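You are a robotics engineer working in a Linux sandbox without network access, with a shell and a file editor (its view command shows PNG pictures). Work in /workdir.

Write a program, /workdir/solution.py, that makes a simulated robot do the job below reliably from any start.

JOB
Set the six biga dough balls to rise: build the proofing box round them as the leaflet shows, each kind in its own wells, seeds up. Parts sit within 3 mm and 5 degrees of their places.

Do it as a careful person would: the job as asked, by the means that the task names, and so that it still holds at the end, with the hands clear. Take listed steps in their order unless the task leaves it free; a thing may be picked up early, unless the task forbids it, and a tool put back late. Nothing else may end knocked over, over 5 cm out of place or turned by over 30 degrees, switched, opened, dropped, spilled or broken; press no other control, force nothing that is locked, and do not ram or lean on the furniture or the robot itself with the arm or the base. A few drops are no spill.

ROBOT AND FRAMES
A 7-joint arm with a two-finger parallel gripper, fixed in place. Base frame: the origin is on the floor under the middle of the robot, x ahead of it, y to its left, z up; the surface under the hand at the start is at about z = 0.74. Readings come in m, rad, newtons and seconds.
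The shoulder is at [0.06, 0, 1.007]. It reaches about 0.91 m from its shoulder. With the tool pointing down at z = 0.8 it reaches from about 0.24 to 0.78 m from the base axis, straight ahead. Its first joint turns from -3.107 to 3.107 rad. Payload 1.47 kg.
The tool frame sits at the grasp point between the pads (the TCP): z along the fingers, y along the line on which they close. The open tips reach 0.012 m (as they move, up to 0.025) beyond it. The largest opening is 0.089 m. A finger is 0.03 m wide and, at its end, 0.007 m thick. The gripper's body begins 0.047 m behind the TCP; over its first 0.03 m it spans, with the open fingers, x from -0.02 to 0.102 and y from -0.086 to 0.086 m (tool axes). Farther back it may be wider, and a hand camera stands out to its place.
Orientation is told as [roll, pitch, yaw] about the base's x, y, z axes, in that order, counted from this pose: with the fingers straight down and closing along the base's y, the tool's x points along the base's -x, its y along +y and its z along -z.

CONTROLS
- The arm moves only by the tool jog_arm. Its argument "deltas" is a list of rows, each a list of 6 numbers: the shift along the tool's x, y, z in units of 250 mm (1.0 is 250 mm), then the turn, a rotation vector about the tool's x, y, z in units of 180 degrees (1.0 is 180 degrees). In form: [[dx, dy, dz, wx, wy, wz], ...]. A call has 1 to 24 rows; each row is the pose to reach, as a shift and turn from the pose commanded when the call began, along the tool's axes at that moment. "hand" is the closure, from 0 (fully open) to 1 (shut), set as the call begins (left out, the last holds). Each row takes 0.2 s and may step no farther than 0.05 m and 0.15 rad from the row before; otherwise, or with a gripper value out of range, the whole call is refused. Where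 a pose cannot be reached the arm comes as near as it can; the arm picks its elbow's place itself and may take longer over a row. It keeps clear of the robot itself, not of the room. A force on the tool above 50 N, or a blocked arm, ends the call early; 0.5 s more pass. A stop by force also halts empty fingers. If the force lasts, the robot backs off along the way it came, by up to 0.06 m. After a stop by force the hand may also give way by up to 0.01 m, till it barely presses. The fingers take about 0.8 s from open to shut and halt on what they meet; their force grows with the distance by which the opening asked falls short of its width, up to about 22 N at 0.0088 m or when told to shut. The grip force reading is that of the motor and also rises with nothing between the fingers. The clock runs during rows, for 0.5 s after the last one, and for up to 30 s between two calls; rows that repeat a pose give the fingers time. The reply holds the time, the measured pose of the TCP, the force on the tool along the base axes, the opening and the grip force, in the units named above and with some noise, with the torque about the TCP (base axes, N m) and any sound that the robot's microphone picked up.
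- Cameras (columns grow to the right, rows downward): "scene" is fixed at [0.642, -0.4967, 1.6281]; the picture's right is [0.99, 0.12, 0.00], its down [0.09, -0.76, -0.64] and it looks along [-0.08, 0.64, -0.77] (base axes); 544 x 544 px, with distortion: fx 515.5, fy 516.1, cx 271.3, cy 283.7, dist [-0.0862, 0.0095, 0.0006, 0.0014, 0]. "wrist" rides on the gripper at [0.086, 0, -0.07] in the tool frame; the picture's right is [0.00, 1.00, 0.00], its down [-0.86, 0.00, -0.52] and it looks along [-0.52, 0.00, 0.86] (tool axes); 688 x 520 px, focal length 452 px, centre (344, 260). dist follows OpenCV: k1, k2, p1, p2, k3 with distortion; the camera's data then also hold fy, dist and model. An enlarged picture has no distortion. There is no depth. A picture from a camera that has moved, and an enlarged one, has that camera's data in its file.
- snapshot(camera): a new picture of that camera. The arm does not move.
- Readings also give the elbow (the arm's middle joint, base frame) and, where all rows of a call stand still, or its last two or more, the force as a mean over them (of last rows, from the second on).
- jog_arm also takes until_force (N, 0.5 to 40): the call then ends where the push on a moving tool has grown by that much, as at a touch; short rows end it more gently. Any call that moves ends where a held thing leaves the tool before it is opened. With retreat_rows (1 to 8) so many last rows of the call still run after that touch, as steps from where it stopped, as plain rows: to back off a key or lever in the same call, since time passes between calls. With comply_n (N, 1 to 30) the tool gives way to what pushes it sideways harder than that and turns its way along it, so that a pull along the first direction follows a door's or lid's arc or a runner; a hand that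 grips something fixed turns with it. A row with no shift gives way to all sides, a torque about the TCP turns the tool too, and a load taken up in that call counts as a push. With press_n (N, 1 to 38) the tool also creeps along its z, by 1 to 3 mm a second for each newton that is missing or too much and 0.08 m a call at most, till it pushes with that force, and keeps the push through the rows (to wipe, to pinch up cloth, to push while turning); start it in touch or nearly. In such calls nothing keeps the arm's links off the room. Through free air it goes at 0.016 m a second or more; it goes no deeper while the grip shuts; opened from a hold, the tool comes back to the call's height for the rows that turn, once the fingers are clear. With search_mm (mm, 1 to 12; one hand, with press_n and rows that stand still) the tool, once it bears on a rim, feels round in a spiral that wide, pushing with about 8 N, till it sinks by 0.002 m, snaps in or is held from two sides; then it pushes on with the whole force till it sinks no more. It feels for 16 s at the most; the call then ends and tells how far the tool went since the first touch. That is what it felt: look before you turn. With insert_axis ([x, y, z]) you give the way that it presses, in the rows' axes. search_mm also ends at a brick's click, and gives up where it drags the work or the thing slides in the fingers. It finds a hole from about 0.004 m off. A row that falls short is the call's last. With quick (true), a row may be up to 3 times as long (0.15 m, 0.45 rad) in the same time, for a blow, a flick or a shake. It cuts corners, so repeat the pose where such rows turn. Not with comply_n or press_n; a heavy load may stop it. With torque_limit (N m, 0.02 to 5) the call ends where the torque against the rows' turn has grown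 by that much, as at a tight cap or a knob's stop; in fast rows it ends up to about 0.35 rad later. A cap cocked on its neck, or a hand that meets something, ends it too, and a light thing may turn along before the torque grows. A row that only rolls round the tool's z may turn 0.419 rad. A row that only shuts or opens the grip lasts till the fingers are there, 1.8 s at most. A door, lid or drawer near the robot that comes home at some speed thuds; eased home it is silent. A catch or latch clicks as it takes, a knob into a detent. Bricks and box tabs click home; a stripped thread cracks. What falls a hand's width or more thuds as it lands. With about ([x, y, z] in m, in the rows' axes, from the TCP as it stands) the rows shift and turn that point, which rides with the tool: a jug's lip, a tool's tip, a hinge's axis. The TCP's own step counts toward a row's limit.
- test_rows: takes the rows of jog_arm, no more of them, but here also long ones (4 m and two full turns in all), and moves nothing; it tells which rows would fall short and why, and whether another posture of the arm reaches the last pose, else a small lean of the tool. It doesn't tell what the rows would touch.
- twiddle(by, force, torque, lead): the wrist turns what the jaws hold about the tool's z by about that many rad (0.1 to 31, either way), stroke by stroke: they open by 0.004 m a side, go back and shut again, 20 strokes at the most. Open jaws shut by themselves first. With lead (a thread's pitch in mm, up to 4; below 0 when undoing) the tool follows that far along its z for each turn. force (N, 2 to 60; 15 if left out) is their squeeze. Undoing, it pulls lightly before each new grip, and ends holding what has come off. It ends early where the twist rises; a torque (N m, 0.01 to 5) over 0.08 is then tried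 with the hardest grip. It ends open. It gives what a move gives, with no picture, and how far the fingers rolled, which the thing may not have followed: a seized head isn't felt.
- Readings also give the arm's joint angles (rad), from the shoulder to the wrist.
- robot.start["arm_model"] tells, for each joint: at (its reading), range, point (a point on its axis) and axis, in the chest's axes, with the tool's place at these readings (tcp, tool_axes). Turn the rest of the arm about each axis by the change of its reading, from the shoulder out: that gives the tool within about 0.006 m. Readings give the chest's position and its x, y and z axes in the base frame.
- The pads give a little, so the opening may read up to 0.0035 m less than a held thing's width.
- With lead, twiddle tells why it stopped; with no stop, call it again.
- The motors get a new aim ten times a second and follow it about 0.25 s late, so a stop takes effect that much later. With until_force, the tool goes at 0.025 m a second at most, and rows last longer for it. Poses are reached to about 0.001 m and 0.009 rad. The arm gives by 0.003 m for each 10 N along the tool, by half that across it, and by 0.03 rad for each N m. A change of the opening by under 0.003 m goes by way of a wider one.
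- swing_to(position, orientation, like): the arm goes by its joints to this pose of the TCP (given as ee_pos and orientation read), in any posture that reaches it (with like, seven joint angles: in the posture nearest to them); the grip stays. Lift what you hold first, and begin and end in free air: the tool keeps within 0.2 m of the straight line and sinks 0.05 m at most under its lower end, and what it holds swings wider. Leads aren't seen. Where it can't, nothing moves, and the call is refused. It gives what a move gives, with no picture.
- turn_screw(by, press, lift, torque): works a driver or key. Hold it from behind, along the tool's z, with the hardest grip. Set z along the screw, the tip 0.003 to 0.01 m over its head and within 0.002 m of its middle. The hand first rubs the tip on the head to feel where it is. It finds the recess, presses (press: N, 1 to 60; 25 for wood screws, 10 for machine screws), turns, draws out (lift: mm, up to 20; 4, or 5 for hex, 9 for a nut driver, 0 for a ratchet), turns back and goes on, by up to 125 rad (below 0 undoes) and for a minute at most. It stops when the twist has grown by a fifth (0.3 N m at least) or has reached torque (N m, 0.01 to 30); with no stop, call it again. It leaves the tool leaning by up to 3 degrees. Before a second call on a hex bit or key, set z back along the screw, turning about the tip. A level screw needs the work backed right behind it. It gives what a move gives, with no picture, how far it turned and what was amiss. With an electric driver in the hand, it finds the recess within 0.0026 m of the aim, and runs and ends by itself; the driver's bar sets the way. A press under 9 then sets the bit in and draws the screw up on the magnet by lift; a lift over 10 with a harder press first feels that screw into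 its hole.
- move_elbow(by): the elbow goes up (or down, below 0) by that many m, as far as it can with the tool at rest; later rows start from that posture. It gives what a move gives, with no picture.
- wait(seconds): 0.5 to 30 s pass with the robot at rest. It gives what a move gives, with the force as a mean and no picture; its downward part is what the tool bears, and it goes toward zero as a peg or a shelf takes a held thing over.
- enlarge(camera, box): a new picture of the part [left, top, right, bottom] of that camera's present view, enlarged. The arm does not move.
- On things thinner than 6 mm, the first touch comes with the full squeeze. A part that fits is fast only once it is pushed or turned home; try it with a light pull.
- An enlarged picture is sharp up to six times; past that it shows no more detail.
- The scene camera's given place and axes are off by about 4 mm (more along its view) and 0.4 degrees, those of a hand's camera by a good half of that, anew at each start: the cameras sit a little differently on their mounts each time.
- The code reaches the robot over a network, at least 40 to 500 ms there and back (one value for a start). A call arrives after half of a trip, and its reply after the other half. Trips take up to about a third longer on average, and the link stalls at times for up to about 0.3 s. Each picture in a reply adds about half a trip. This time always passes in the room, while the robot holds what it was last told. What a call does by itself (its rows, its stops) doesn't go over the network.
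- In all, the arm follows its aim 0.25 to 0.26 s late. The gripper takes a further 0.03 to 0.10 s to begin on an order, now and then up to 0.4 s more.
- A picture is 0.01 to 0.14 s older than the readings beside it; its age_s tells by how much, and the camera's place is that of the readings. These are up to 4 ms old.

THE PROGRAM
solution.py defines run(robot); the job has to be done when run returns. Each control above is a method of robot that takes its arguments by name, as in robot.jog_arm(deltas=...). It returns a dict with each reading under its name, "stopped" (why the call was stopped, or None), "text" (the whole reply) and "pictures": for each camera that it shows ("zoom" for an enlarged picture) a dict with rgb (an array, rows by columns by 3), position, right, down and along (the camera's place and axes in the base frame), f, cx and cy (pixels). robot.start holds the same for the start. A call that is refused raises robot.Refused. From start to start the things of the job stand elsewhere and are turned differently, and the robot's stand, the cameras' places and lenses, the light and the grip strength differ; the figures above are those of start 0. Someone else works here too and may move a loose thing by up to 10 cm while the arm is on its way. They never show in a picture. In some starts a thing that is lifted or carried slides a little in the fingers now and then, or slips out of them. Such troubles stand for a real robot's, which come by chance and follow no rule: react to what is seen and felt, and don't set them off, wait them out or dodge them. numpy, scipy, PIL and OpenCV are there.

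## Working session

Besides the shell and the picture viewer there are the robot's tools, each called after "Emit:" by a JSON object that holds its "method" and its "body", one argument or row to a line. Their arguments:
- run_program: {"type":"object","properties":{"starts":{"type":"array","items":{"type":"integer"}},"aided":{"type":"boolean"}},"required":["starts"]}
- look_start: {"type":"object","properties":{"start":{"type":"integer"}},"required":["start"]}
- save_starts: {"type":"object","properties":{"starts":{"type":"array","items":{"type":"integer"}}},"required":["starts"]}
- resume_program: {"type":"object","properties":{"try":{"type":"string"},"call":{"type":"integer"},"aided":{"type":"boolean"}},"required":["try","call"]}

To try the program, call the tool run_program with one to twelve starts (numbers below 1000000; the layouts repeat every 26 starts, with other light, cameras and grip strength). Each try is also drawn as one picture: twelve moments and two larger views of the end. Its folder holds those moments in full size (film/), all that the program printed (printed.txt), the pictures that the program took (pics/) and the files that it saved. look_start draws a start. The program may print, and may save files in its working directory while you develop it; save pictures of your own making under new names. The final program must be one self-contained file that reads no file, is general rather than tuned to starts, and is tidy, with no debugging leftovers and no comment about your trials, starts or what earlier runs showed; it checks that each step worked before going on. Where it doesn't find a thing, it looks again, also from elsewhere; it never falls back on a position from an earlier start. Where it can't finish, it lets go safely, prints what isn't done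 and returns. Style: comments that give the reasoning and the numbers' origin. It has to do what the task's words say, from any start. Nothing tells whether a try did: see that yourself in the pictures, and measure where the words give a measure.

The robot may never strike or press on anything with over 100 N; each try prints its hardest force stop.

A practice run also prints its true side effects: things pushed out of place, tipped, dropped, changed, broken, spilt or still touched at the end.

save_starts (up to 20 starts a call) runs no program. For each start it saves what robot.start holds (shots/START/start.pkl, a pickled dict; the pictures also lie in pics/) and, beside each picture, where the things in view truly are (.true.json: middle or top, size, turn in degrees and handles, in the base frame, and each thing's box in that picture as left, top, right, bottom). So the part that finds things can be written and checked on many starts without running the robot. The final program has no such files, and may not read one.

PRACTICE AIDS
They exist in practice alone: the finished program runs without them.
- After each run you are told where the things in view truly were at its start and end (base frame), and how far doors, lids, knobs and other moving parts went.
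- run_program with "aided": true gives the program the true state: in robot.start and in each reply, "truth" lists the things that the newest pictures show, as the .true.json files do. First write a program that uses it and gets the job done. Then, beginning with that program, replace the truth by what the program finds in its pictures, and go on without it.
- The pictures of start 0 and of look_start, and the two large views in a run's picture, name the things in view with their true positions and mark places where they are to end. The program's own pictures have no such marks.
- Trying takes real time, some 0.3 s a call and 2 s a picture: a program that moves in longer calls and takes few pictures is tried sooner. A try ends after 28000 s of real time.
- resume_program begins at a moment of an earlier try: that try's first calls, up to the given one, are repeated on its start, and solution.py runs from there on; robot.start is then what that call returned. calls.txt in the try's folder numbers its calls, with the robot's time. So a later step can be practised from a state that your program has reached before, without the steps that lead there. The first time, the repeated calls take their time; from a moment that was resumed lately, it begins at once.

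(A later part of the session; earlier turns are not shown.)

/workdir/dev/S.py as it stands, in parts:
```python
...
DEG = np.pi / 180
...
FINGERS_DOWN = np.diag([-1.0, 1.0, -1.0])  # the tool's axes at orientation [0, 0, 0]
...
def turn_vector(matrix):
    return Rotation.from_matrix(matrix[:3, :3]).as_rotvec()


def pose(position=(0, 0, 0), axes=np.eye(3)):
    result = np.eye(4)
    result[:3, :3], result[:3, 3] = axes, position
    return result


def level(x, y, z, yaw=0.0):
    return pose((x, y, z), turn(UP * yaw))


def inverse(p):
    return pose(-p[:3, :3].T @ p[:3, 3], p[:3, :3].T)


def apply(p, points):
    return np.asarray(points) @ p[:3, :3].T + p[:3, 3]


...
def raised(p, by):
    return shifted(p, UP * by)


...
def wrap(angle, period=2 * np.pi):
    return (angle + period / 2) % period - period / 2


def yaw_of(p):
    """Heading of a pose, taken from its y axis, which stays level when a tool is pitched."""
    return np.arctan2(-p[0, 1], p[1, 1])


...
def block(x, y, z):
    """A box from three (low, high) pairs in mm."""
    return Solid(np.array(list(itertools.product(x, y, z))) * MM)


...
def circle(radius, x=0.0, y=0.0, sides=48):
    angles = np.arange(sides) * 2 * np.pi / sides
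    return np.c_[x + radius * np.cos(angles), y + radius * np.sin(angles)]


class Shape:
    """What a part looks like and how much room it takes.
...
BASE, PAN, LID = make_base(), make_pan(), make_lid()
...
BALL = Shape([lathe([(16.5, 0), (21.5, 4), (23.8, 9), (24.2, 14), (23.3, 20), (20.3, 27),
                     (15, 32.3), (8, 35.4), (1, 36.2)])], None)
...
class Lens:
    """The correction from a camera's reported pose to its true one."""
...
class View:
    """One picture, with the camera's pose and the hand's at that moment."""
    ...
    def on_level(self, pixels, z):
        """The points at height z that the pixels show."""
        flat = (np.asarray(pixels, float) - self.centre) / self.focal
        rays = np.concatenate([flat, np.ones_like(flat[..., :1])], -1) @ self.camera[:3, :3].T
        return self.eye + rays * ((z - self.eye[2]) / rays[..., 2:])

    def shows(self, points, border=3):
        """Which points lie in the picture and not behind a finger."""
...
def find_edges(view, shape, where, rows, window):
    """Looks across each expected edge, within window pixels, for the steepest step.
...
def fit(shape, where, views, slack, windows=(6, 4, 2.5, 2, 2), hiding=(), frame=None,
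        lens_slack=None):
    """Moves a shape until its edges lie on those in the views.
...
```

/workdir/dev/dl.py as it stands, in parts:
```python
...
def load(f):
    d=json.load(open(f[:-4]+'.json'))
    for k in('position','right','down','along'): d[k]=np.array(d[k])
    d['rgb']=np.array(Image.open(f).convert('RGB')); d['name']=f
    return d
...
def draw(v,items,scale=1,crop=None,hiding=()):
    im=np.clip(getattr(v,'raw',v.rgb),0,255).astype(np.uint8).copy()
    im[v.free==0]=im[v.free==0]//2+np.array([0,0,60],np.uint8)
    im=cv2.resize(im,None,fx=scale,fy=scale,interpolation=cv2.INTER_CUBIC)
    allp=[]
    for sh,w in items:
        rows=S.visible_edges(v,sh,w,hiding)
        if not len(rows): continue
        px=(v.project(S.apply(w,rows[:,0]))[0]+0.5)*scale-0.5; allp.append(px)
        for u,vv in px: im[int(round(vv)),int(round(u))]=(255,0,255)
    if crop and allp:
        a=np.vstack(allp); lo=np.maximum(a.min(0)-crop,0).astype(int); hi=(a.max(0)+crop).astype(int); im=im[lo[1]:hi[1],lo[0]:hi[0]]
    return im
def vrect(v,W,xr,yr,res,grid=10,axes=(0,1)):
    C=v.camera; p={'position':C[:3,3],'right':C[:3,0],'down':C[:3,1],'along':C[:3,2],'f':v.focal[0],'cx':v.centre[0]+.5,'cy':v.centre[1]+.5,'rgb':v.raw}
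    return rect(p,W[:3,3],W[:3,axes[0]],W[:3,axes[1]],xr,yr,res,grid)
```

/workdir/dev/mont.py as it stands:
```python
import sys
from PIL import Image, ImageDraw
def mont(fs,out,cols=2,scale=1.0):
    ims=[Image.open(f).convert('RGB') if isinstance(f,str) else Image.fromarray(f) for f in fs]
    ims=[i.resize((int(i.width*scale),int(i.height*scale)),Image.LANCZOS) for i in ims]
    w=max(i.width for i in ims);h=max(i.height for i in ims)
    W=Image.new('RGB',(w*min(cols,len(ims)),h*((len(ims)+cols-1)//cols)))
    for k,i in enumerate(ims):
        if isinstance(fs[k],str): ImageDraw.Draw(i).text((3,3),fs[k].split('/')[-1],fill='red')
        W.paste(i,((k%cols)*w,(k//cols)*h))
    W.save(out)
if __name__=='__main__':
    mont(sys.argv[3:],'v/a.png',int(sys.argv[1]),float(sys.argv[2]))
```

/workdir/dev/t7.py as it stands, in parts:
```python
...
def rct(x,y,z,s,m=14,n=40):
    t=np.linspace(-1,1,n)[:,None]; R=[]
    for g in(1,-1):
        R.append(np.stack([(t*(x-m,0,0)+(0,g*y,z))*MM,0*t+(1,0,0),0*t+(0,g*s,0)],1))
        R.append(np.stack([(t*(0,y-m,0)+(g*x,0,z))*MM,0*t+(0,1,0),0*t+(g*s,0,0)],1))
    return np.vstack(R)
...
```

```bash
cd /workdir && cat > dev/t10.py <<'E'
import pickle,numpy as np
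from S import *
np.set_printoptions(suppress=True,linewidth=200,precision=4)
for s in (22,11):
    st,out,tr=pickle.load(open(f'runs/009_start{s}/data.pkl','rb'))
    for t,d in out:
        if t=='step' and s==22: print(np.array(d['joint angles']),np.array(d['ee_pos'])*1e3,np.array(d['orientation']))
    Q=np.array([d['joint angles'] for t,d in out if 'zoom' not in t and t!='step'])
    for j in range(7):
        ss=np.arange(0.0021,0.012,1e-6); sc=np.abs(np.exp(2j*np.pi*Q[:,j][None]/ss[:,None]).mean(1)); k=sc.argmax(); print(j,ss[k].round(5),sc[k].round(2),end=' | ')
    print()
print(out[0][1]['text'][:900])
E
python3 dev/t10.py; sed -n '174,$p' runs/010_start0/log.txt | grep -v settle | cut -c1-170 | head -62
```

```text
[-0.129 -0.112 -0.014  2.004  0.211  1.438 -2.335] [ 461.8   -8.2 1017.8] [ 0.002  0.279 -0.997]
[-0.127 -0.11  -0.014  2.004  0.211  1.435 -2.335] [ 462.7   -7.7 1016.6] [ 0.002  0.279 -0.997]
[-0.127 -0.11  -0.014  2.004  0.211  1.435 -2.335] [ 462.7   -7.8 1016.6] [ 0.002  0.279 -0.997]
[-0.127 -0.106 -0.012  2.002  0.211  1.435 -2.334] [ 463.5   -7.  1016.9] [ 0.002  0.279 -0.997]
[-0.127 -0.106 -0.012  2.002  0.211  1.435 -2.334] [ 463.5   -7.1 1016.9] [ 0.002  0.279 -0.997]
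[-0.127 -0.106 -0.012  2.004  0.211  1.433 -2.334] [ 463.3   -7.3 1015.8] [ 0.     0.279 -0.997]
[-0.127 -0.106 -0.012  2.004  0.211  1.433 -2.334] [ 463.3   -7.3 1015.8] [ 0.002  0.279 -0.997]
[-0.127 -0.105 -0.012  2.002  0.211  1.433 -2.332] [ 464.5   -6.4 1015.9] [ 0.002  0.279 -0.997]
[-0.126 -0.101 -0.01   1.998  0.211  1.433 -2.332] [ 465.4   -6.1 1015.7] [ 0.     0.279 -0.997]
[-0.126 -0.101 -0.01   2.002  0.213  1.429 -2.332] [ 465.1   -6.3 1014.8] [ 0.     0.279 -0.997]
0 0.00228 0.67 | 1 0.0022 0.77 | 2 0.00234 0.68 | 3 0.01078 0.68 | 4 0.00338 0.6 | 5 0.00228 0.66 | 6 0.00969 0.72 | 
0 0.00848 0.79 | 1 0.00234 0.81 | 2 0.00601 0.73 | 3 0.00254 0.75 | 4 0.00546 0.73 | 5 0.00231 0.69 | 6 0.00411 0.89 | 
taken
===== roll pan
plan 0.6 s [0.,72.,35.65] -0 180
#120 181.6 jog_arm 1 {'hand': 0.8648648648648649} [373.2,280.1,897.8] F [-0.4,-0.2,-1.1] gap 12.0/0N q3 0.10 
#121 184.5 swing_to 0  [730.3,207.4,898.6] F [-0.5,-0.4,0.7] gap 12.0/0N q3 0.01 
#122 185.6 jog_arm 2  [730.1,207.5,898.3] F [-0.2,-0.3,0.2] gap 12.0/0N q3 0.01 
#123 snapshot {'camera': 'wrist'}
  fit PAN [123.] d [-0.45,0.11,-0.14] [0.52,0.31,-13.38] sup 0.97 n 507 at [681.74,154.38,739.86] -42.77
#124 188.1 jog_arm 6  [729.3,206.3,815.9] F [0.5,0.,-1.] gap 12.0/0N q3 0.02 
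#125 snapshot {'camera': 'wrist'}
  fit PAN [123.,125.] d [0.11,-0.03,0.29] [1.81,0.3,0.32] sup 0.95 n 1073 at [681.8,154.29,740.15] -42.75
#126 189.8 jog_arm 2  [730.3,206.4,805.2] F [0.,0.,0.7] gap 12.0/0N q3 0.02 
#127 192.4 jog_arm 9 {'until_force': 4} [731.3,206.4,776.] F [-0.1,-0.7,0.6] gap 12.0/0N q3 0.03 
#128 193.6 jog_arm 1 {'hand': 1.0} [731.2,206.3,776.1] F [-0.4,-0.7,0.8] gap 2.9/19N q3 0.03 
#129 194.8 jog_arm 2  [731.2,206.4,776.1] F [-1.8,-1.3,0.2] gap 2.9/20N q3 0.03 
#130 196.7 jog_arm 6  [731.2,207.5,806.5] F [-1.1,-0.3,-1.7] gap 3.5/19N q3 0.03 
#131 199.0 jog_arm 7  [731.2,206.5,908.7] F [0.2,-0.7,-1.5] gap 3.5/20N q3 0.04 
#132 204.1 jog_arm 20  [428.1,242.3,907.3] F [-0.5,-0.4,-1.6] gap 3.5/20N q3 -0.20 
#133 205.9 jog_arm 5  [374.9,248.2,909.3] F [0.2,0.8,-2.6] gap 3.5/20N q3 -0.11 
#134 snapshot {'camera': 'wrist'}
  fit PAN [134.] d [0.97,0.35,-0.23] [-28.52,-1.27,4.57] sup 0.76 n 648 at [426.32,296.44,871.68] 134.66
  fit BASE [134.] d [0.,-0.44,0.] [0.,0.,0.41] sup 1.00 n 104 at [426.67,298.72,739.83] -45.35
#135 208.7 jog_arm 7  [375.1,249.6,820.9] F [0.1,0.2,-3.1] gap 3.5/19N q3 -0.10 
#136 snapshot {'camera': 'wrist'}
  fit PAN [136.] d [0.04,0.2,0.13] [-0.64,1.59,-0.65] sup 0.77 n 651 at [426.97,298.33,784.8] 134.70
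  fit BASE [136.] d [0.,-0.42,0.] [0.,0.,0.56] sup 1.00 n 76 at [426.69,298.73,739.83] -45.34
#137 210.6 jog_arm 2  [374.9,250.7,818.8] F [-0.9,-0.2,-2.2] gap 3.5/20N q3 -0.10 
#138 211.7 jog_arm 2  [373.9,249.5,818.3] F [0.5,0.6,-2.7] gap 3.5/20N q3 -0.10 
#139 212.8 jog_arm 2  [374.9,249.7,818.5] F [-0.3,0.7,-1.5] gap 3.5/20N q3 -0.10 
#140 214.0 jog_arm 2  [375.5,251.1,818.9] F [0.5,0.8,-1.9] gap 3.5/19N q3 -0.10 
#141 215.2 jog_arm 2  [375.3,250.4,818.6] F [0.6,-0.4,-1.3] gap 3.5/19N q3 -0.10 
#142 216.3 jog_arm 2  [374.2,249.8,818.1] F [-0.4,0.4,-1.3] gap 3.5/19N q3 -0.10 
#143 217.5 jog_arm 2  [375.1,249.7,819.3] F [-0.5,0.5,-2.1] gap 3.5/19N q3 -0.10 
#144 219.2 jog_arm 9 {'until_force': 3} [375.2,249.6,816.] F [0.8,-0.1,-2.7] gap 3.5/19N q3 -0.10 stopped in row 5: the force on the tool changed by as much as was asked;
down stopped in row 5: the force on the tool changed by as much as was asked; the commanded pose now lies on the row's line, as far along as the tool got 0.002858 [0.8,-0
#145 220.7 jog_arm 1 {'hand': 0.9324324324324325} [375.5,250.1,816.1] F [-0.3,0.2,0.3] gap 6.9/0N q3 -0.10 
#146 222.6 jog_arm 6  [373.4,248.7,898.4] F [0.6,-0.1,-0.4] gap 6.9/0N q3 -0.09 
#147 snapshot {'camera': 'wrist'}
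  fit PAN [147.] d [-0.77,-0.18,2.13] [-0.59,0.5,-6.18] sup 0.94 n 694 at [427.65,298.6,779.97] 134.27
===== floured dough ball
plan 11.1 s [0.,0.,36.22] -0 180
#148 235.8 jog_arm 1 {'hand': 0.34684684684684686} [373.3,248.8,897.9] F [0.3,0.,0.4] gap 57.6/0N q3 -0.09 
#149 238.6 swing_to 0  [425.8,53.7,894.5] F [0.1,0.2,-0.7] gap 57.6/0N q3 -0.00 
#150 239.7 jog_arm 2  [425.9,54.,894.4] F [0.8,-0.4,0.3] gap 57.6/0N q3 -0.00 
#151 snapshot {'camera': 'wrist'}
  fit BALL [151.] d [-3.66,0.15,6.16] [0.,0.,0.] sup 1.00 n 120 at [429.62,54.55,758.16] -169.00
#152 241.9 jog_arm 5  [428.3,54.7,833.4] F [-0.5,-0.7,-0.2] gap 57.6/0N q3 -0.00 
#153 snapshot {'camera': 'wrist'}
  fit BALL [151.,153.] d [0.57,0.09,-4.23] [0.,0.,0.] sup 0.56 n 240 at [429.08,54.36,753.93] -169.00
#154 243.6 jog_arm 2  [427.9,54.7,819.8] F [-1.2,-0.4,0.4] gap 57.6/0N q3 -0.00 
#155 244.8 jog_arm 2  [429.3,54.6,820.1] F [-0.1,-0.2,0.2] gap 57.6/0N q3 -0.00 
#156 247.4 jog_arm 9 {'until_force': 4} [430.,54.1,790.7] F [0.2,-0.3,-0.9] gap 57.6/0N q3 -0.00 
#157 249.0 jog_arm 1 {'hand': 0.527027027027027} [430.3,54.1,790.9] F [-0.3,-0.4,-0.1] gap 47.5/11N q3 -0.00 
#158 250.1 jog_arm 2  [430.2,54.1,790.9] F [0.3,-0.4,0.2] gap 47.5/10N q3 -0.00 
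#159 252.1 jog_arm 6  [430.,54.4,820.6] F [0.1,0.3,-0.5] gap 47.5/11N q3 -0.00 
#160 255.4 jog_arm 6  [430.5,54.4,909.8] F [1.2,0.4,-0.4] gap 47.5/11N q3 0.00 
#161 259.8 jog_arm 17  [450.,320.6,908.9] F [0.1,-1.2,-1.] gap 47.5/11N q3 0.36 
#162 snapshot {'camera': 'wrist'}
  fit BALL [162.] d [-0.89,-0.23,0.31] [0.,0.,0.] sup 0.78 n 90 at [451.19,322.33,871.63] 74.85
  fit BASE [162.] d [-0.28,-0.43,0.] [0.,0.,0.13] sup 1.00 n 71 at [426.48,298.93,739.83] -45.37
#163 262.5 jog_arm 7  [449.1,319.5,829.6] F [0.4,-0.2,-0.3] gap 47.5/11N q3 0.33 
#164 snapshot {'camera': 'wrist'}
  fit BALL [164.] d [-0.15,0.2,-0.03] [-0.,-0.,-0.] sup 0.74 n 89 at [450.13,321.43,792.35] 74.97
```

```bash
cd /workdir && cat > dev/t11.py <<'E'
import pickle,numpy as np,json
from S import *
np.set_printoptions(suppress=True,linewidth=200,precision=2)
LOG=pickle.load(open('runs/010_start0/log.pkl','rb'))
def cam(n):
    d=json.load(open('runs/010_start0/pics/%03d_wrist.json'%n)); return pose(d['position'],Rotation.from_matrix(np.c_[d['right'],d['down'],d['along']]).as_matrix())
V=[(e[1],e[2]) for e in LOG if e[0]=='view']
Ms=[inverse(T)@cam(n) for n,T in V]
M=pose(np.mean([m[:3,3] for m in Ms],0),Rotation.from_matrix([m[:3,:3] for m in Ms]).mean().as_matrix()); print(M[:3,3]*1e3)
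for n,T in V[12:42]:
    C=cam(n)@inverse(M); e=lambda T:Rotation.from_matrix(T[:3,:3]@FINGERS_DOWN).as_euler('xyz',degrees=True)
    print(n,T[:3,3]*1e3,e(T),'|',C[:3,3]*1e3,e(C))
print(open('runs/010_start0/pics/040_wrist.json').read())
E
python3 dev/t11.py; sed -n '174,$p' runs/010_start0/log.txt | grep -A1 -B1 "^down" | cut -c1-170 | tail -8
```

```text
--
#205 312.4 jog_arm 13 {'until_force': 3} [448.9,319.,822.8] F [1.1,0.3,0.5] gap 47.5/11N q3 0.31 stopped in row 7: the force on the tool changed by as much as was asked; 
down stopped in row 7: the force on the tool changed by as much as was asked; the commanded pose now lies on the row's line, as far along as the tool got 0.004398 [1.1,0.
#206 313.6 jog_arm 2  [449.5,319.,829.2] F [-0.3,-1.,-0.8] gap 47.5/11N q3 0.32 
--
#216 325.2 jog_arm 13 {'until_force': 3} [449.9,321.5,823.] F [-0.1,0.2,0.1] gap 47.5/11N q3 0.31 stopped in row 5: the force on the tool changed by as much as was asked;
down stopped in row 5: the force on the tool changed by as much as was asked; the commanded pose now lies on the row's line, as far along as the tool got 0.004931 [-0.1,0
#217 326.4 jog_arm 2  [449.7,321.4,829.4] F [-0.4,-0.9,-0.9] gap 47.5/11N q3 0.31 Traceback (most recent call last):
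  File "/workdir/dev/t11.py", line 8, in <module>
    Ms=[inverse(T)@cam(n) for n,T in V]
                   ~~~^^^
  File "/workdir/dev/t11.py", line 6, in cam
    d=json.load(open('runs/010_start0/pics/%03d_wrist.json'%n)); return pose(d['position'],Rotation.from_matrix(np.c_[d['right'],d['down'],d['along']]).as_matrix())
                ~~~~^^^^^^^^^^^^^^^^^^^^^^^^^^^^^^^^^^^^^^^^^^
FileNotFoundError: [Errno 2] No such file or directory: 'runs/010_start0/pics/006_wrist.json'
```

```bash
cd /workdir && ls runs/010_start0/pics | head -30 | tr '\n' ' '; ls runs/010_start0/pics | wc -l; grep -n snapshot runs/010_start0/calls.txt | head -5; grep snapshot runs/010_start0/log.txt | head -5; head -12 runs/010_start0/log.txt | cut -c1-150
```

```text
000_scene.json 000_scene.png 000_wrist.json 000_wrist.png 003_wrist.json 003_wrist.png 007_wrist.json 007_wrist.png 011_wrist.json 011_wrist.png 014_wrist.json 014_wrist.png 018_wrist.json 018_wrist.png 021_wrist.json 021_wrist.png 025_wrist.json 025_wrist.png 029_wrist.json 029_wrist.png 033_wrist.json 033_wrist.png 036_wrist.json 036_wrist.png 040_wrist.json 040_wrist.png 044_wrist.json 044_wrist.png 049_wrist.json 049_wrist.png 84
3:3 5.2 s snapshot
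6:6 8.5 s snapshot
9:9 11.6 s snapshot
12:12 15.2 s snapshot
15:15 18.7 s snapshot
#3 snapshot {'camera': 'wrist'}
#6 snapshot {'camera': 'wrist'}
#9 snapshot {'camera': 'wrist'}
#12 snapshot {'camera': 'wrist'}
#15 snapshot {'camera': 'wrist'}
#1 3.8 swing_to 0  [622.4,1.5,1196.3] F [0.,0.2,0.6] gap 88.8/0N q3 -0.01 
#2 5.0 jog_arm 2 {'hand': 0.0} [622.4,2.,1195.8] F [-0.2,-0.6,0.5] gap 88.8/0N q3 -0.01 
#3 snapshot {'camera': 'wrist'}
#4 7.0 swing_to 0  [555.9,280.8,1195.7] F [-0.2,-0.1,0.1] gap 88.8/0N q3 0.05 
#5 8.2 jog_arm 2 {'hand': 0.0} [555.8,279.9,1195.6] F [0.1,-0.4,-0.4] gap 88.8/0N q3 0.05 
#6 snapshot {'camera': 'wrist'}
#7 10.2 swing_to 0  [371.4,499.1,1195.8] F [-0.5,-0.6,0.] gap 88.8/0N q3 0.33 
#8 11.3 jog_arm 2 {'hand': 0.0} [372.2,498.9,1195.4] F [0.5,-0.6,0.] gap 88.8/0N q3 0.33 
#9 snapshot {'camera': 'wrist'}
#10 13.7 swing_to 0  [109.8,612.5,1195.7] F [-0.2,0.7,0.3] gap 88.8/0N q3 0.09 
#11 14.9 jog_arm 2 {'hand': 0.0} [110.3,612.5,1195.9] F [1.,-0.4,0.2] gap 88.8/0N q3 0.09 
#12 snapshot {'camera': 'wrist'}
```

```bash
cd /workdir && cat > dev/rl.py <<'E'
import pickle,numpy as np,json,glob,os
from dl import *
from S import *
np.set_printoptions(suppress=True,linewidth=200,precision=2)
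class Run:
    def __init__(s,d):
        d=glob.glob('runs/'+d+'*')[0] if not os.path.exists(d) else d
        s.dir=d; s.log=pickle.load(open(d+'/log.pkl','rb'))
        s.V=[e for e in s.log if e[0]=='view']; s.fits=[e for e in s.log if e[0]=='fit']
        fs=sorted(glob.glob(d+'/pics/*.png'),key=lambda f:int(os.path.basename(f).split('_')[0]))[2:]
        s.file={e[1]:f for e,f in zip(s.V,fs)}; s.e={e[1]:e for e in s.V}
        s.lens=Lens(); L=[e[1] for e in s.log if e[0]=='lens']
        if L: s.lens.fix=L[-1]
    def view(s,n,lens=None):
        e=s.e[n]; p=load(s.file[n]); T=e[2]
        v=View({'pictures':{'w':p},'ee_pos':T[:3,3],'orientation':Rot.from_matrix(T[:3,:3]@FINGERS_DOWN).as_euler('xyz'),'finger_gap':e[3]},'w',lens or s.lens)
        v.raw=p['rgb']; v.n=n; v.truth=e[4]; return v
    def fitsof(s,n): return [(getattr(S,e[1]),e[3]) for e in s.fits if e[4] and e[4][-1]==n and e[1]]
    def show(s,ns,cols=3,scale=.75,out='v/a.png'):
        ims=[]
        for n in ns:
            I=Image.fromarray(draw(s.view(n),s.fitsof(n))); ImageDraw.Draw(I).text((3,3),'#%d'%n,fill='red'); ims.append(np.array(I))
        mont(ims,out,cols,scale)
if __name__=='__main__':
    import sys
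    r=Run(sys.argv[1]); r.show([int(a) for a in sys.argv[4:]],int(sys.argv[2]),float(sys.argv[3]))
E
python3 - <<'E'
s=open('/workdir/dev/dl.py').read()
s=s.replace("im[int(round(vv)),int(round(u))]=(255,0,255)","cv2.circle(im,(int(round(u*16)),int(round(vv*16))),13,(255,0,255),-1,cv2.LINE_AA,4)").replace("im[v.free==0]=im[v.free==0]//2+np.array([0,0,60],np.uint8)","im[v.free==0]=(im[v.free==0]*.8).astype(np.uint8)+np.array([0,0,40],np.uint8)")
open('/workdir/dev/dl.py','w').write(s)
E
cat > dev/t11.py <<'E'
from rl import *
r=Run('010_start0')
V=[r.view(n) for n in r.e]
Ms=[inverse(v.tool)@v.reported for v in V]
M=pose(np.mean([m[:3,3] for m in Ms],0),Rotation.from_matrix([m[:3,:3] for m in Ms]).mean().as_matrix()); print(M[:3,3]*1e3, r.lens.fix[:3,3]*1e3,turn_vector(r.lens.fix)*1e3)
for v in V[10:42]:
    T=v.tool;C=v.reported@inverse(M); e=lambda T:Rotation.from_matrix(T[:3,:3]@FINGERS_DOWN).as_euler('xyz',degrees=True)
    print(v.n,T[:3,3]*1e3,e(T),'|',C[:3,3]*1e3,e(C),'|',(inverse(T)@C)[:3,3]*1e3)
E
python3 dev/t11.py; python3 dev/rl.py 010_start0 4 0.6 51 53 80 82 134 136 147 151 153 162 164 93
```

```text
[ 85.73   0.07 -70.73] [-1.95 -3.03  3.11] [-1.14  1.04  7.93]
33 [414.7 396.8 996. ] [  0.17  -3.67 -83.48] | [415.3  396.65 995.97] [  0.19  -3.65 -83.47] | [-0.22  0.58  0.05]
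36 [ 404.6  304.4 1017.6] [ -0.11  15.87 -14.9 ] | [ 405.31  304.19 1017.68] [  0.    15.91 -14.93] | [-0.69 -0.02 -0.28]
40 [276.9 217.  893.2] [  0.     0.11 157.11] | [277.63 216.93 893.39] [ -0.02   0.05 157.09] | [ 0.7  -0.22 -0.19]
42 [276.6 216.4 809.9] [  0.11   0.   156.59] | [277.21 216.29 810.25] [  0.09   0.01 156.61] | [ 0.61 -0.14 -0.35]
51 [427.1 298.7 904. ] [  0.11  -0.11 -45.66] | [427.51 298.43 903.91] [  0.09  -0.03 -45.72] | [-0.48  0.1   0.09]
53 [427.  299.2 800.2] [  0.11   0.   -45.32] | [427.48 298.93 800.39] [  0.07  -0.01 -45.24] | [-0.54  0.15 -0.19]
63 [426.6 298.9 892.8] [  0.11  -0.11 -45.21] | [427.09 298.88 892.83] [  0.05  -0.04 -45.25] | [-0.36  0.33 -0.03]
68 [489.9 422.8 898.5] [  0.29   0.   139.  ] | [490.66 422.57 898.36] [  0.23   0.   139.  ] | [ 0.72 -0.33  0.14]
70 [490.8 422.7 816.2] [ -0.11   0.   138.48] | [491.58 422.7  816.54] [ -0.11  -0.05 138.5 ] | [ 0.59 -0.52 -0.34]
80 [447.3 350.7 911.4] [  0.11   0.   -45.61] | [448.01 350.76 911.3 ] [  0.14   0.05 -45.6 ] | [-0.45  0.56  0.1 ]
82 [443.7 351.  811.9] [ -0.29   0.11 -45.21] | [444.22 351.06 811.94] [ -0.27   0.15 -45.17] | [-0.33  0.41 -0.04]
93 [445.4 351.1 898.5] [ -0.57   0.4  -45.09] | [446.16 350.79 898.41] [ -0.64   0.38 -45.12] | [-0.76  0.32  0.08]
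97 [563.1 411.2 897.9] [ -0.11  -0.11 -44.12] | [563.63 410.87 897.99] [ -0.1   -0.08 -44.07] | [-0.61  0.13 -0.09]
99 [565.3 411.  816.1] [ -0.11  -0.11 -44.12] | [566.01 410.53 816.19] [ -0.12  -0.08 -44.08] | [-0.83  0.16 -0.09]
108 [372.1 279.3 910.6] [  0.     0.11 -45.09] | [373.14 279.21 910.81] [  0.07   0.17 -45.13] | [-0.8   0.67 -0.21]
110 [372.8 283.1 811. ] [  0.11   0.11 -45.09] | [373.58 282.83 811.13] [  0.1    0.16 -45.13] | [-0.75  0.36 -0.13]
119 [373.2 280.1 898.1] [  0.4    0.4  -44.98] | [373.94 279.89 898.  ] [  0.44   0.45 -45.02] | [-0.67  0.37  0.1 ]
123 [730.1 207.5 898.3] [  0.11   0.   -42.17] | [730.66 207.35 898.2 ] [  0.07   0.05 -42.22] | [-0.51  0.26  0.11]
125 [729.3 206.3 815.9] [  0.     0.11 -42.69] | [730.03 205.97 815.91] [ -0.04   0.11 -42.69] | [-0.76  0.25 -0.01]
134 [374.9 248.2 909.3] [ -0.11   0.11 134.99] | [375.66 248.25 909.43] [ -0.11   0.02 134.99] | [ 0.5  -0.57 -0.13]
136 [375.1 249.6 820.9] [ -1.49   0.   134.99] | [375.75 249.46 820.96] [ -1.49  -0.04 135.04] | [ 0.56 -0.36 -0.05]
147 [373.4 248.7 898.4] [ -2.01   0.17 134.59] | [373.98 248.79 898.14] [ -2.01   0.12 134.64] | [ 0.34 -0.47  0.28]
151 [425.9  54.  894.4] [   0.17    0.17 -169.14] | [426.42  54.09 894.75] [   0.16    0.14 -169.09] | [ 0.53  0.01 -0.35]
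153 [428.3  54.7 833.4] [   0.17    0.11 -169.14] | [429.04  54.52 833.52] [   0.15    0.17 -169.1 ] | [ 0.69  0.32 -0.12]
162 [450.  320.6 908.9] [-0.11 -0.17 74.89] | [451.01 320.58 908.98] [-0.1  -0.21 74.95] | [-0.25 -0.98 -0.07]
164 [449.1 319.5 829.6] [-0.11 -0.17 75.  ] | [449.83 319.51 829.81] [-0.09 -0.23 74.94] | [-0.2  -0.7  -0.21]
175 [449.4 320.  829. ] [-0.11 -0.11 74.37] | [449.92 320.05 828.73] [-0.07 -0.18 74.43] | [-0.19 -0.49  0.27]
186 [450.  319.9 830. ] [-0.11 -0.11 74.43] | [450.65 319.81 830.2 ] [-0.06 -0.16 74.39] | [-0.09 -0.65 -0.2 ]
197 [449.7 320.7 829. ] [ 0.   -0.11 74.43] | [450.61 320.76 828.83] [-0.04 -0.11 74.39] | [-0.31 -0.86  0.17]
208 [449.3 319.9 829. ] [ 0.   -0.11 74.43] | [450.07 319.79 829.25] [-0.02 -0.12 74.4 ] | [-0.1  -0.77 -0.25]
```

View /workdir/v/a.png

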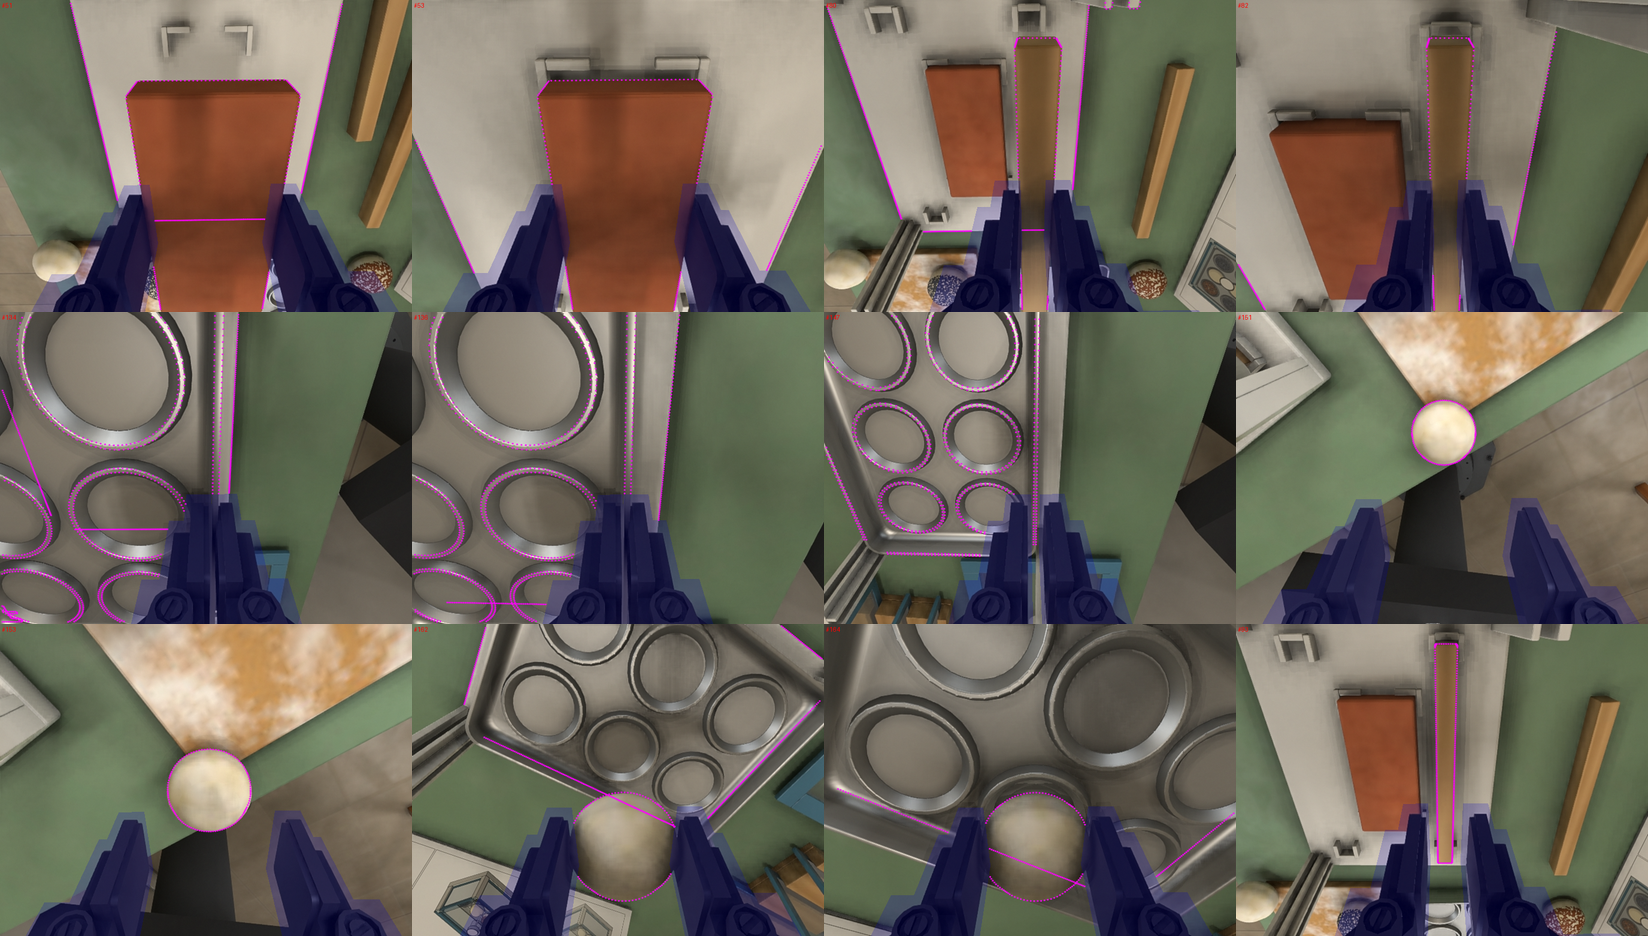

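```bash
cd /workdir && cat > dev/t12.py <<'E'
from rl import *
import sys
r=Run(sys.argv[1])
for n in map(int,sys.argv[3:]):
    for t in r.e[n][4]:
        if any(k in t['name'] for k in sys.argv[2].split(',')): print(n,t['name'],t['centre'],t['yaw'],t['tilt'],t['foot_top_z'])
E
python3 dev/t12.py 010_start0 rail,pan,tile,base 119 147 | grep -v pane;  python3 dev/t12.py 010_start0 floured\ d 151 153 162; sed -n '160,173p' runs/010_start0/log.txt | cut -c1-170
```

```text
119 proofing box base [0.426, 0.299, 0.799] -45.0 0 [0.74, 0.858]
119 terracotta warming tile [0.426, 0.3, 0.768] -45.0 0 [0.76, 0.777]
119 roll pan [0.682, 0.154, 0.752] -42.0 0 [0.74, 0.764]
119 wooden rail [0.462, 0.334, 0.77] -45.0 0 [0.76, 0.78]
119 wooden rail [0.391, 0.264, 0.77] -45.0 0 [0.76, 0.78]
147 proofing box base [0.426, 0.299, 0.799] -45.0 0 [0.74, 0.858]
147 terracotta warming tile [0.426, 0.3, 0.768] -45.0 0 [0.76, 0.777]
147 roll pan [0.427, 0.299, 0.792] 135.0 0 [0.78, 0.804]
147 wooden rail [0.462, 0.334, 0.77] -45.0 0 [0.76, 0.78]
147 wooden rail [0.391, 0.264, 0.77] -45.0 0 [0.76, 0.78]
151 floured dough ball [0.426, 0.054, 0.77] -169.0 0 [0.752, 0.788]
151 floured dough ball [0.636, -0.137, 0.758] 97.0 0 [0.74, 0.776]
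153 floured dough ball [0.426, 0.054, 0.77] -169.0 0 [0.752, 0.788]
153 floured dough ball [0.636, -0.137, 0.758] 97.0 0 [0.74, 0.776]
162 floured dough ball [0.451, 0.324, 0.888] 75.0 0 [0.87, 0.906]
162 floured dough ball [0.636, -0.137, 0.758] 97.0 0 [0.74, 0.776]
#112 168.9 jog_arm 2  [373.5,280.8,809.1] F [0.1,-0.5,-1.1] gap 13.9/22N q3 0.09 
settle [0.22,0.37] [-4.21,-6.69,1.72] [-0.24,0.29,0.16]
#113 170.1 jog_arm 2  [373.4,279.8,809.9] F [0.2,0.4,-0.8] gap 13.9/22N q3 0.09 
settle [0.33,1.53] [2.17,2.5,1.74] [-0.14,1.29,-0.64]
#114 171.2 jog_arm 2  [373.3,280.9,808.5] F [0.1,0.1,-0.1] gap 13.9/22N q3 0.09 
settle [0.74,0.67] [2.16,1.09,-7.26] [-0.04,0.19,0.76]
#115 172.4 jog_arm 2  [373.3,281.,810.1] F [-0.4,0.1,0.6] gap 13.9/21N q3 0.09 
settle [0.1,0.17] [-6.32,1.08,-0.22] [-0.04,0.09,-0.84]
#116 176.0 jog_arm 16 {'until_force': 3} [373.9,280.9,797.6] F [0.7,0.7,1.3] gap 13.9/22N q3 0.09 stopped in row 14: the force on the tool changed by as much as was asked
down stopped in row 14: the force on the tool changed by as much as was asked; the commanded pose now lies on the row's line, as far along as the tool got 0.001331 [0.7,0
#117 177.1 jog_arm 1 {'hand': 0.7972972972972973} [373.9,280.9,797.6] F [-0.4,-0.5,1.] gap 18.1/0N q3 0.09 
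#118 179.3 jog_arm 7  [373.2,280.1,898.1] F [-0.2,0.1,-0.9] gap 18.1/0N q3 0.10 
#119 snapshot {'camera': 'wrist'}
  fit RAIL [119.] d [1.05,0.36,-0.03] [0.08,-0.18,0.28] sup 1.00 n 300 at [392.39,263.41,757.8] -45.36
```

```bash
cd /workdir && cat > dev/t13.py <<'E'
from rl import *
from t7 import pfit,circ,rct,dummy
r=Run('010_start0')
W=[e for e in r.fits if e[1]=='BASE'][0]; ns=W[4]; W=W[3]
vs=[r.view(n) for n in ns]
posts=Shape(BASE.solids,(0.5,0,0.5),[BASE.marks[BASE.marks[:,0,2]>.1]],outlined=False)
f=fit(posts,W,vs,[.01,.01,.003,0,0,.05],(3,2,2,2),lens_slack=[.003]*3+[.006]*3); print(f.where[:3,3]*1e3,W[:3,3]*1e3,r.lens.fix[:3,3]*1e3,turn_vector(r.lens.fix)*1e3,f.support)
for v in vs:
    e=apply(inverse(W),v.eye); 
    ms=rct(123,93,18,1,m=30); out=[]
    for k in range(4):
        rows=ms[k*40:(k+1)*40]; rows=rows[v.shows(apply(W,rows[:,0]))]
        if len(rows)<10: continue
        px,nm,s=find_edges(v,BASE,f.where,rows,4)
        p=apply(inverse(f.where),v.on_level(px,f.where[2,3]+.020)); o=rows[0,2]
        out.append('%.2f (slope %.2f)'%(np.median((p-rows[:,0])@o)*1e3,(rows[0,0]-e)@o/(e[2]-.02)))
    print(out)
ims=[]
for n in (151,153):
    v=r.view(n); B=level(.427,.0540,.752)
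    ims.append(vrect(v,raised(B,.014),(-32,32),(-32,32),.15,5))
    ims.append(draw(v,[(BALL,B)],4,20))
v=r.view(162); ims.append(draw(v,r.fitsof(162)[:1],2,20))
v=r.view(164); ims.append(draw(v,r.fitsof(164)[:1],2,20))
mont(ims,'v/a.png',3,1)
E
python3 dev/t13.py
```

```text
[ 0.47 -0.03  0.74] 0.9543629061701351
[427.03 299.03 739.64] [426.99 299.03 739.83] [-2.13 -2.85  2.57] [-0.8   1.28  5.33] 0.9514207149404217
['-0.47 (slope 0.43)', '0.02 (slope 0.16)', '0.15 (slope 0.11)', '-0.43 (slope 0.55)']
['0.58 (slope 0.01)', '0.33 (slope -0.15)', '-1.09 (slope 0.61)', '-0.75 (slope 0.98)']
['-0.35 (slope 0.25)', '-0.35 (slope 0.35)', '-0.25 (slope 0.27)', '-0.24 (slope 0.34)']
['0.20 (slope -0.07)', '-1.27 (slope 0.92)', '-0.85 (slope 0.70)', '2.08 (slope -0.09)']
['-0.59 (slope 0.40)', '-0.60 (slope 0.57)', '0.11 (slope 0.13)', '0.09 (slope 0.14)']
```

View /workdir/v/a.png

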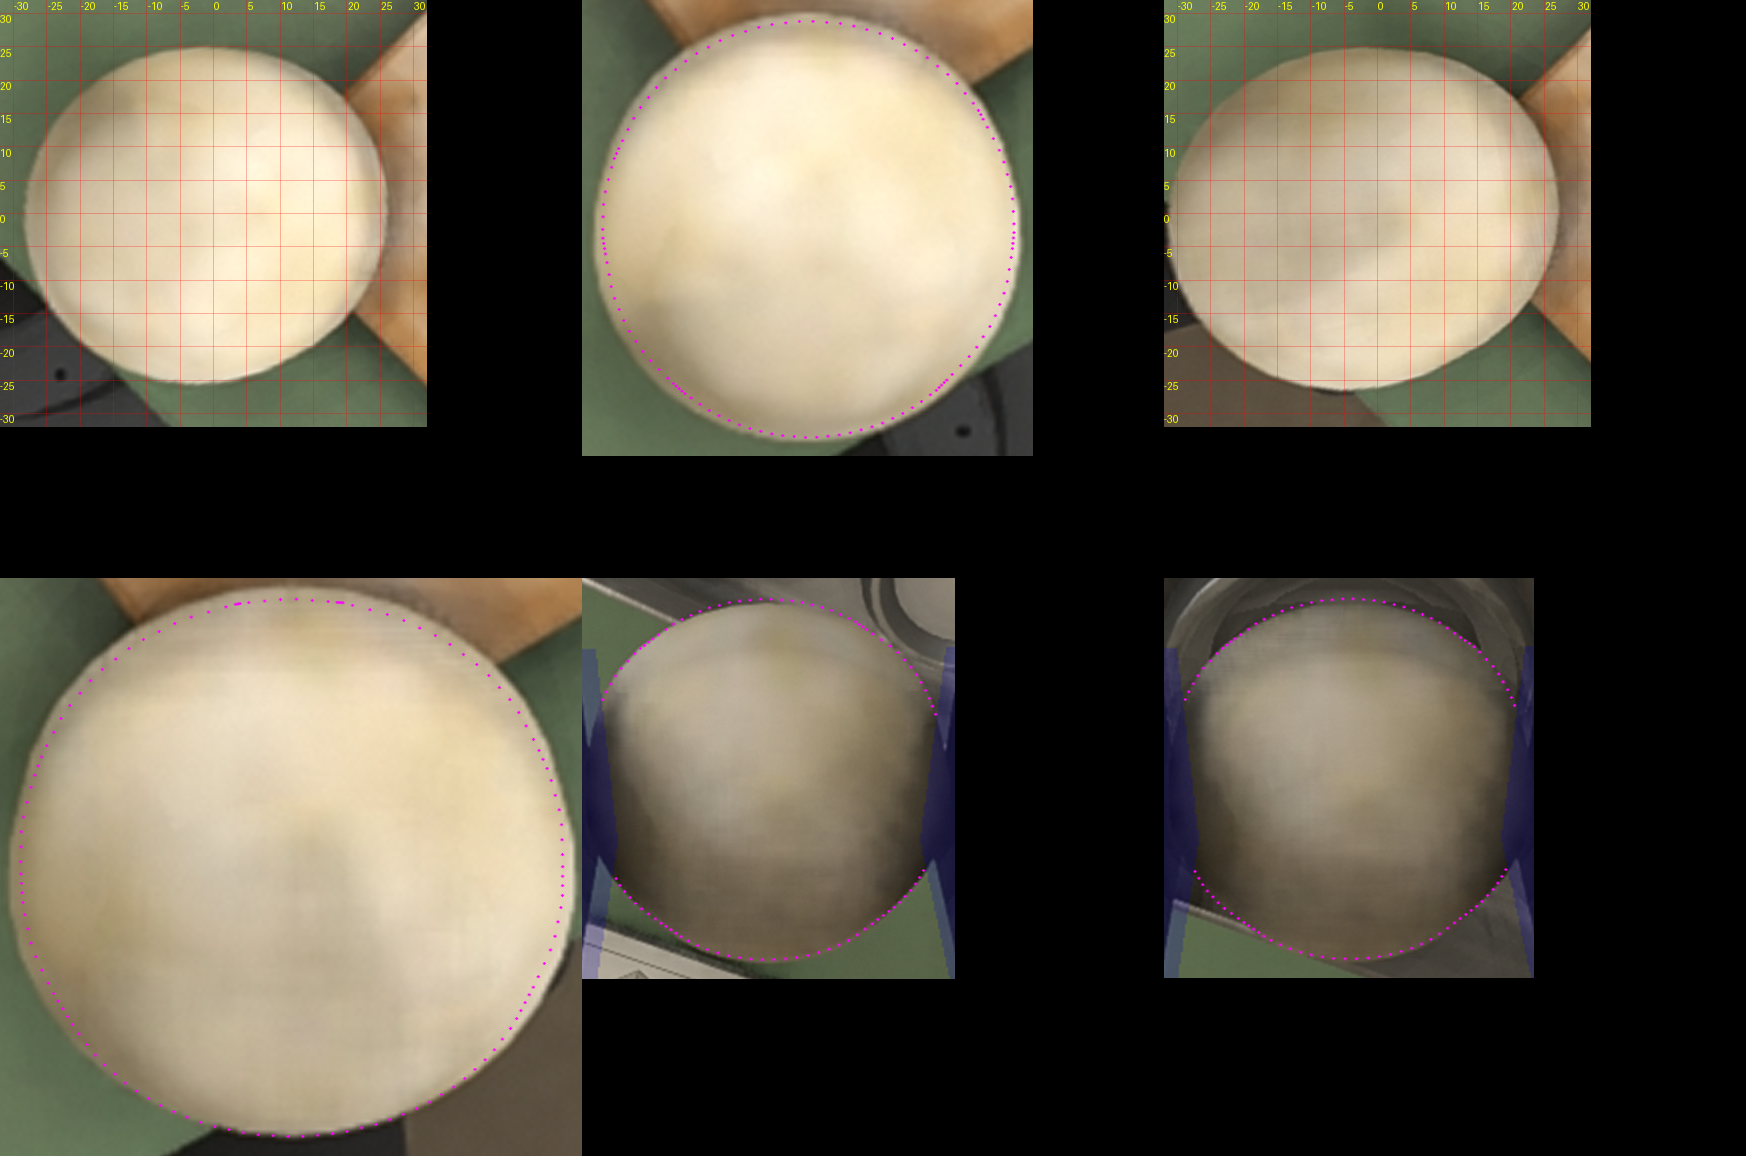

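```bash
cd /workdir && cat > dev/t14.py <<'E'
from rl import *
from t7 import pfit,circ,rct,dummy
from scipy.optimize import least_squares
r=Run('010_start0')
W=[e for e in r.fits if e[1]=='BASE'][0]; ns=W[4]; W=W[3]
def sized(l,w,h,col): return Shape([block((-l/2,l/2),(-w/2,w/2),(0,h))],col)
def go(tag,sh,G,ns):
    f=fit(sh,G,[r.view(n) for n in ns],[.01,.01,.01,0,0,.05],(6,4,3,2,2)); print(tag,(inverse(G)@f.where)[:3,3]*1e3,round(f.support,2))
for b in (0,.5,1):
    print('shrink',b)
    R=sized(192-b,14-b,20-b/2,(1,0,-1)); T=sized(120-b,54-b,17-b/2,(1,-1,0))
    go('rail table',R,level(.4722,.4385,.74,138.55*DEG),[9,27,33,40,51,63,68,70])
    go('tile table',T,level(.277,.2168,.74,156.76*DEG),[24,27,30,36,40,42])
    go('rail placed',R,W@level(0,.05,.02),[93,97,99,119])
    go('tile placed',T,W@level(0,0,.02),[63,68,80,82,93,108,110,119])
print([n for n in r.e])
E
python3 dev/t14.py
```

```text
[ 0.47 -0.03  0.74] 0.9543629061701351
shrink 0
rail table [ 0.01 -0.09  1.4 ] 0.69
tile table [ 1.25  0.06 -1.74] 0.85
rail placed [ 0.59 -0.16 -0.25] 0.6
tile placed [-1.01  0.55 -0.92] 0.6
shrink 0.5
rail table [-0.04 -0.14  2.04] 0.87
tile table [ 1.37 -0.28 -1.48] 0.81
rail placed [ 0.02 -0.14  0.42] 0.69
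tile placed [-1.08  0.52 -0.26] 0.7
shrink 1
rail table [-0.41 -0.51  1.99] 0.71
tile table [ 1.06 -0.43 -0.63] 0.82
rail placed [-0.38 -0.05  1.06] 0.84
tile placed [-1.28  0.49  0.39] 0.78
[3, 6, 9, 12, 15, 18, 21, 24, 27, 30, 33, 36, 40, 42, 51, 53, 63, 68, 70, 80, 82, 93, 97, 99, 108, 110, 119, 123, 125, 134, 136, 147, 151, 153, 162, 164, 175, 186, 197, 208]
```

```bash
cd /workdir && cat > dev/t15.py <<'E'
from rl import *
r=Run('010_start0')
W=[e for e in r.fits if e[1]=='BASE'][0]; ns=W[4]; W=W[3]
def sized(l,w,h,col): return Shape([block((-l/2,l/2),(-w/2,w/2),(0,h))],col)
def go(tag,sh,G,ns):
    print(tag)
    for n in ns:
        v=r.view(n)
        f=fit(sh,G,[v],[.01,.01,0,0,0,.05],(6,4,3,2,2)); d=inverse(G)@f.where; print('  ',n,d[:2,3]*1e3,round(turn_vector(d)[2]*1e3,1),round(f.support,2),f.count,'eye',apply(inverse(G),v.eye).round(2),'yaw',round(wrap(yaw_of(v.tool)-yaw_of(G))/DEG))
b=.5
R=sized(192-b,14-b,20-b/2,(1,0,-1)); T=sized(120-b,54-b,17-b/2,(1,-1,0))
go('rail table',R,level(.4722,.4385,.74,138.55*DEG),[9,24,27,30,33,36,51,63,68,70])
go('tile table',T,level(.277,.2168,.74,156.76*DEG),[15,18,24,27,30,36,40,42])
posts=Shape(BASE.solids,(0.5,0,0.5),[BASE.marks[BASE.marks[:,0,2]>.1]],outlined=False)
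go('posts',posts,W,[9,18,24,27,30,33,36])
E
python3 dev/t15.py; cat runs/010_start0/pics/049_wrist.json
```

```text
rail table
   9 [-0.36  0.37] 0.3 1.0 300 eye [ 0.12 -0.02  0.56] yaw 95
   24 [-1.28 -1.18] -0.2 0.84 300 eye [-0.12  0.2   0.37] yaw -45
   27 [-1.06 -1.29] -0.5 0.87 300 eye [-0.23  0.06  0.32] yaw 23
   30 [-1.53 -1.25] -0.1 0.88 300 eye [-0.06  0.13  0.38] yaw 81
   33 [-1.24 -0.95] -0.1 1.0 199 eye [0.08 0.01 0.32] yaw 138
   36 [-1.07 -1.14] 0.6 0.86 300 eye [0.02 0.18 0.37] yaw -153
   51 [-1.12 -1.43] 0.8 1.0 165 eye [0.03 0.13 0.23] yaw 176
   63 [-1.11 -1.67] -0.5 1.0 152 eye [0.03 0.13 0.22] yaw 176
   68 [-0.46  0.02] -0.1 1.0 300 eye [-0.11 -0.    0.22] yaw 0
   70 [-0.64 -0.01] -1.2 0.87 300 eye [-0.11 -0.    0.14] yaw 0
tile table
   15 [-4.   2.6] 8.8 0.72 109 eye [ 0.21 -0.14  0.5 ] yaw 95
   18 [ 0.42 -0.54] 4.9 1.0 254 eye [-0.03 -0.1   0.5 ] yaw 63
   24 [ 0.92 -0.62] 0.6 1.0 254 eye [-0.15 -0.06  0.37] yaw -64
   27 [ 1.17 -1.01] 7.8 1.0 254 eye [-0.29 -0.15  0.32] yaw 5
   30 [ 0.91 -0.6 ] 5.0 1.0 218 eye [-0.11 -0.14  0.38] yaw 63
   36 [ 0.92 -1.05] 0.9 0.99 204 eye [-0.02 -0.12  0.37] yaw -172
   40 [-0.66  0.14] -0.2 0.91 254 eye [-0.09 -0.    0.22] yaw 0
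   42 [-0.45  0.02] -0.2 0.93 254 eye [-0.09 -0.    0.14] yaw 0
posts
   9 [-0.41 -1.11] -0.6 0.87 228 eye [-0.19  0.14  0.56] yaw -81
   18 [0.44 0.29] 0.2 0.99 304 eye [-0.05 -0.06  0.5 ] yaw -95
   24 [-0.11 -0.14] 0.1 0.98 259 eye [ 0.07 -0.06  0.37] yaw 139
   27 [-0.07  0.69] 0.8 0.81 228 eye [0.17 0.09 0.32] yaw -153
   30 [ 0.18 -0.19] -0.2 1.0 152 eye [-0.    0.    0.38] yaw -95
   33 [0.12 0.65] -0.7 0.8 228 eye [-0.15  0.11  0.32] yaw -38
   36 [ 0.05 -0.29] 0.6 0.87 222 eye [-0.07 -0.05  0.37] yaw 31
{"position": [0.3565, 0.1835, 0.9642], "right": [-0.3906, -0.9206, -0.0001], "down": [-0.7884, 0.3344, 0.5163], "along": [-0.4753, 0.2018, -0.8564], "f": 451.7, "cx": 344.0, "cy": 260.0, "age_s": 0.045}
```

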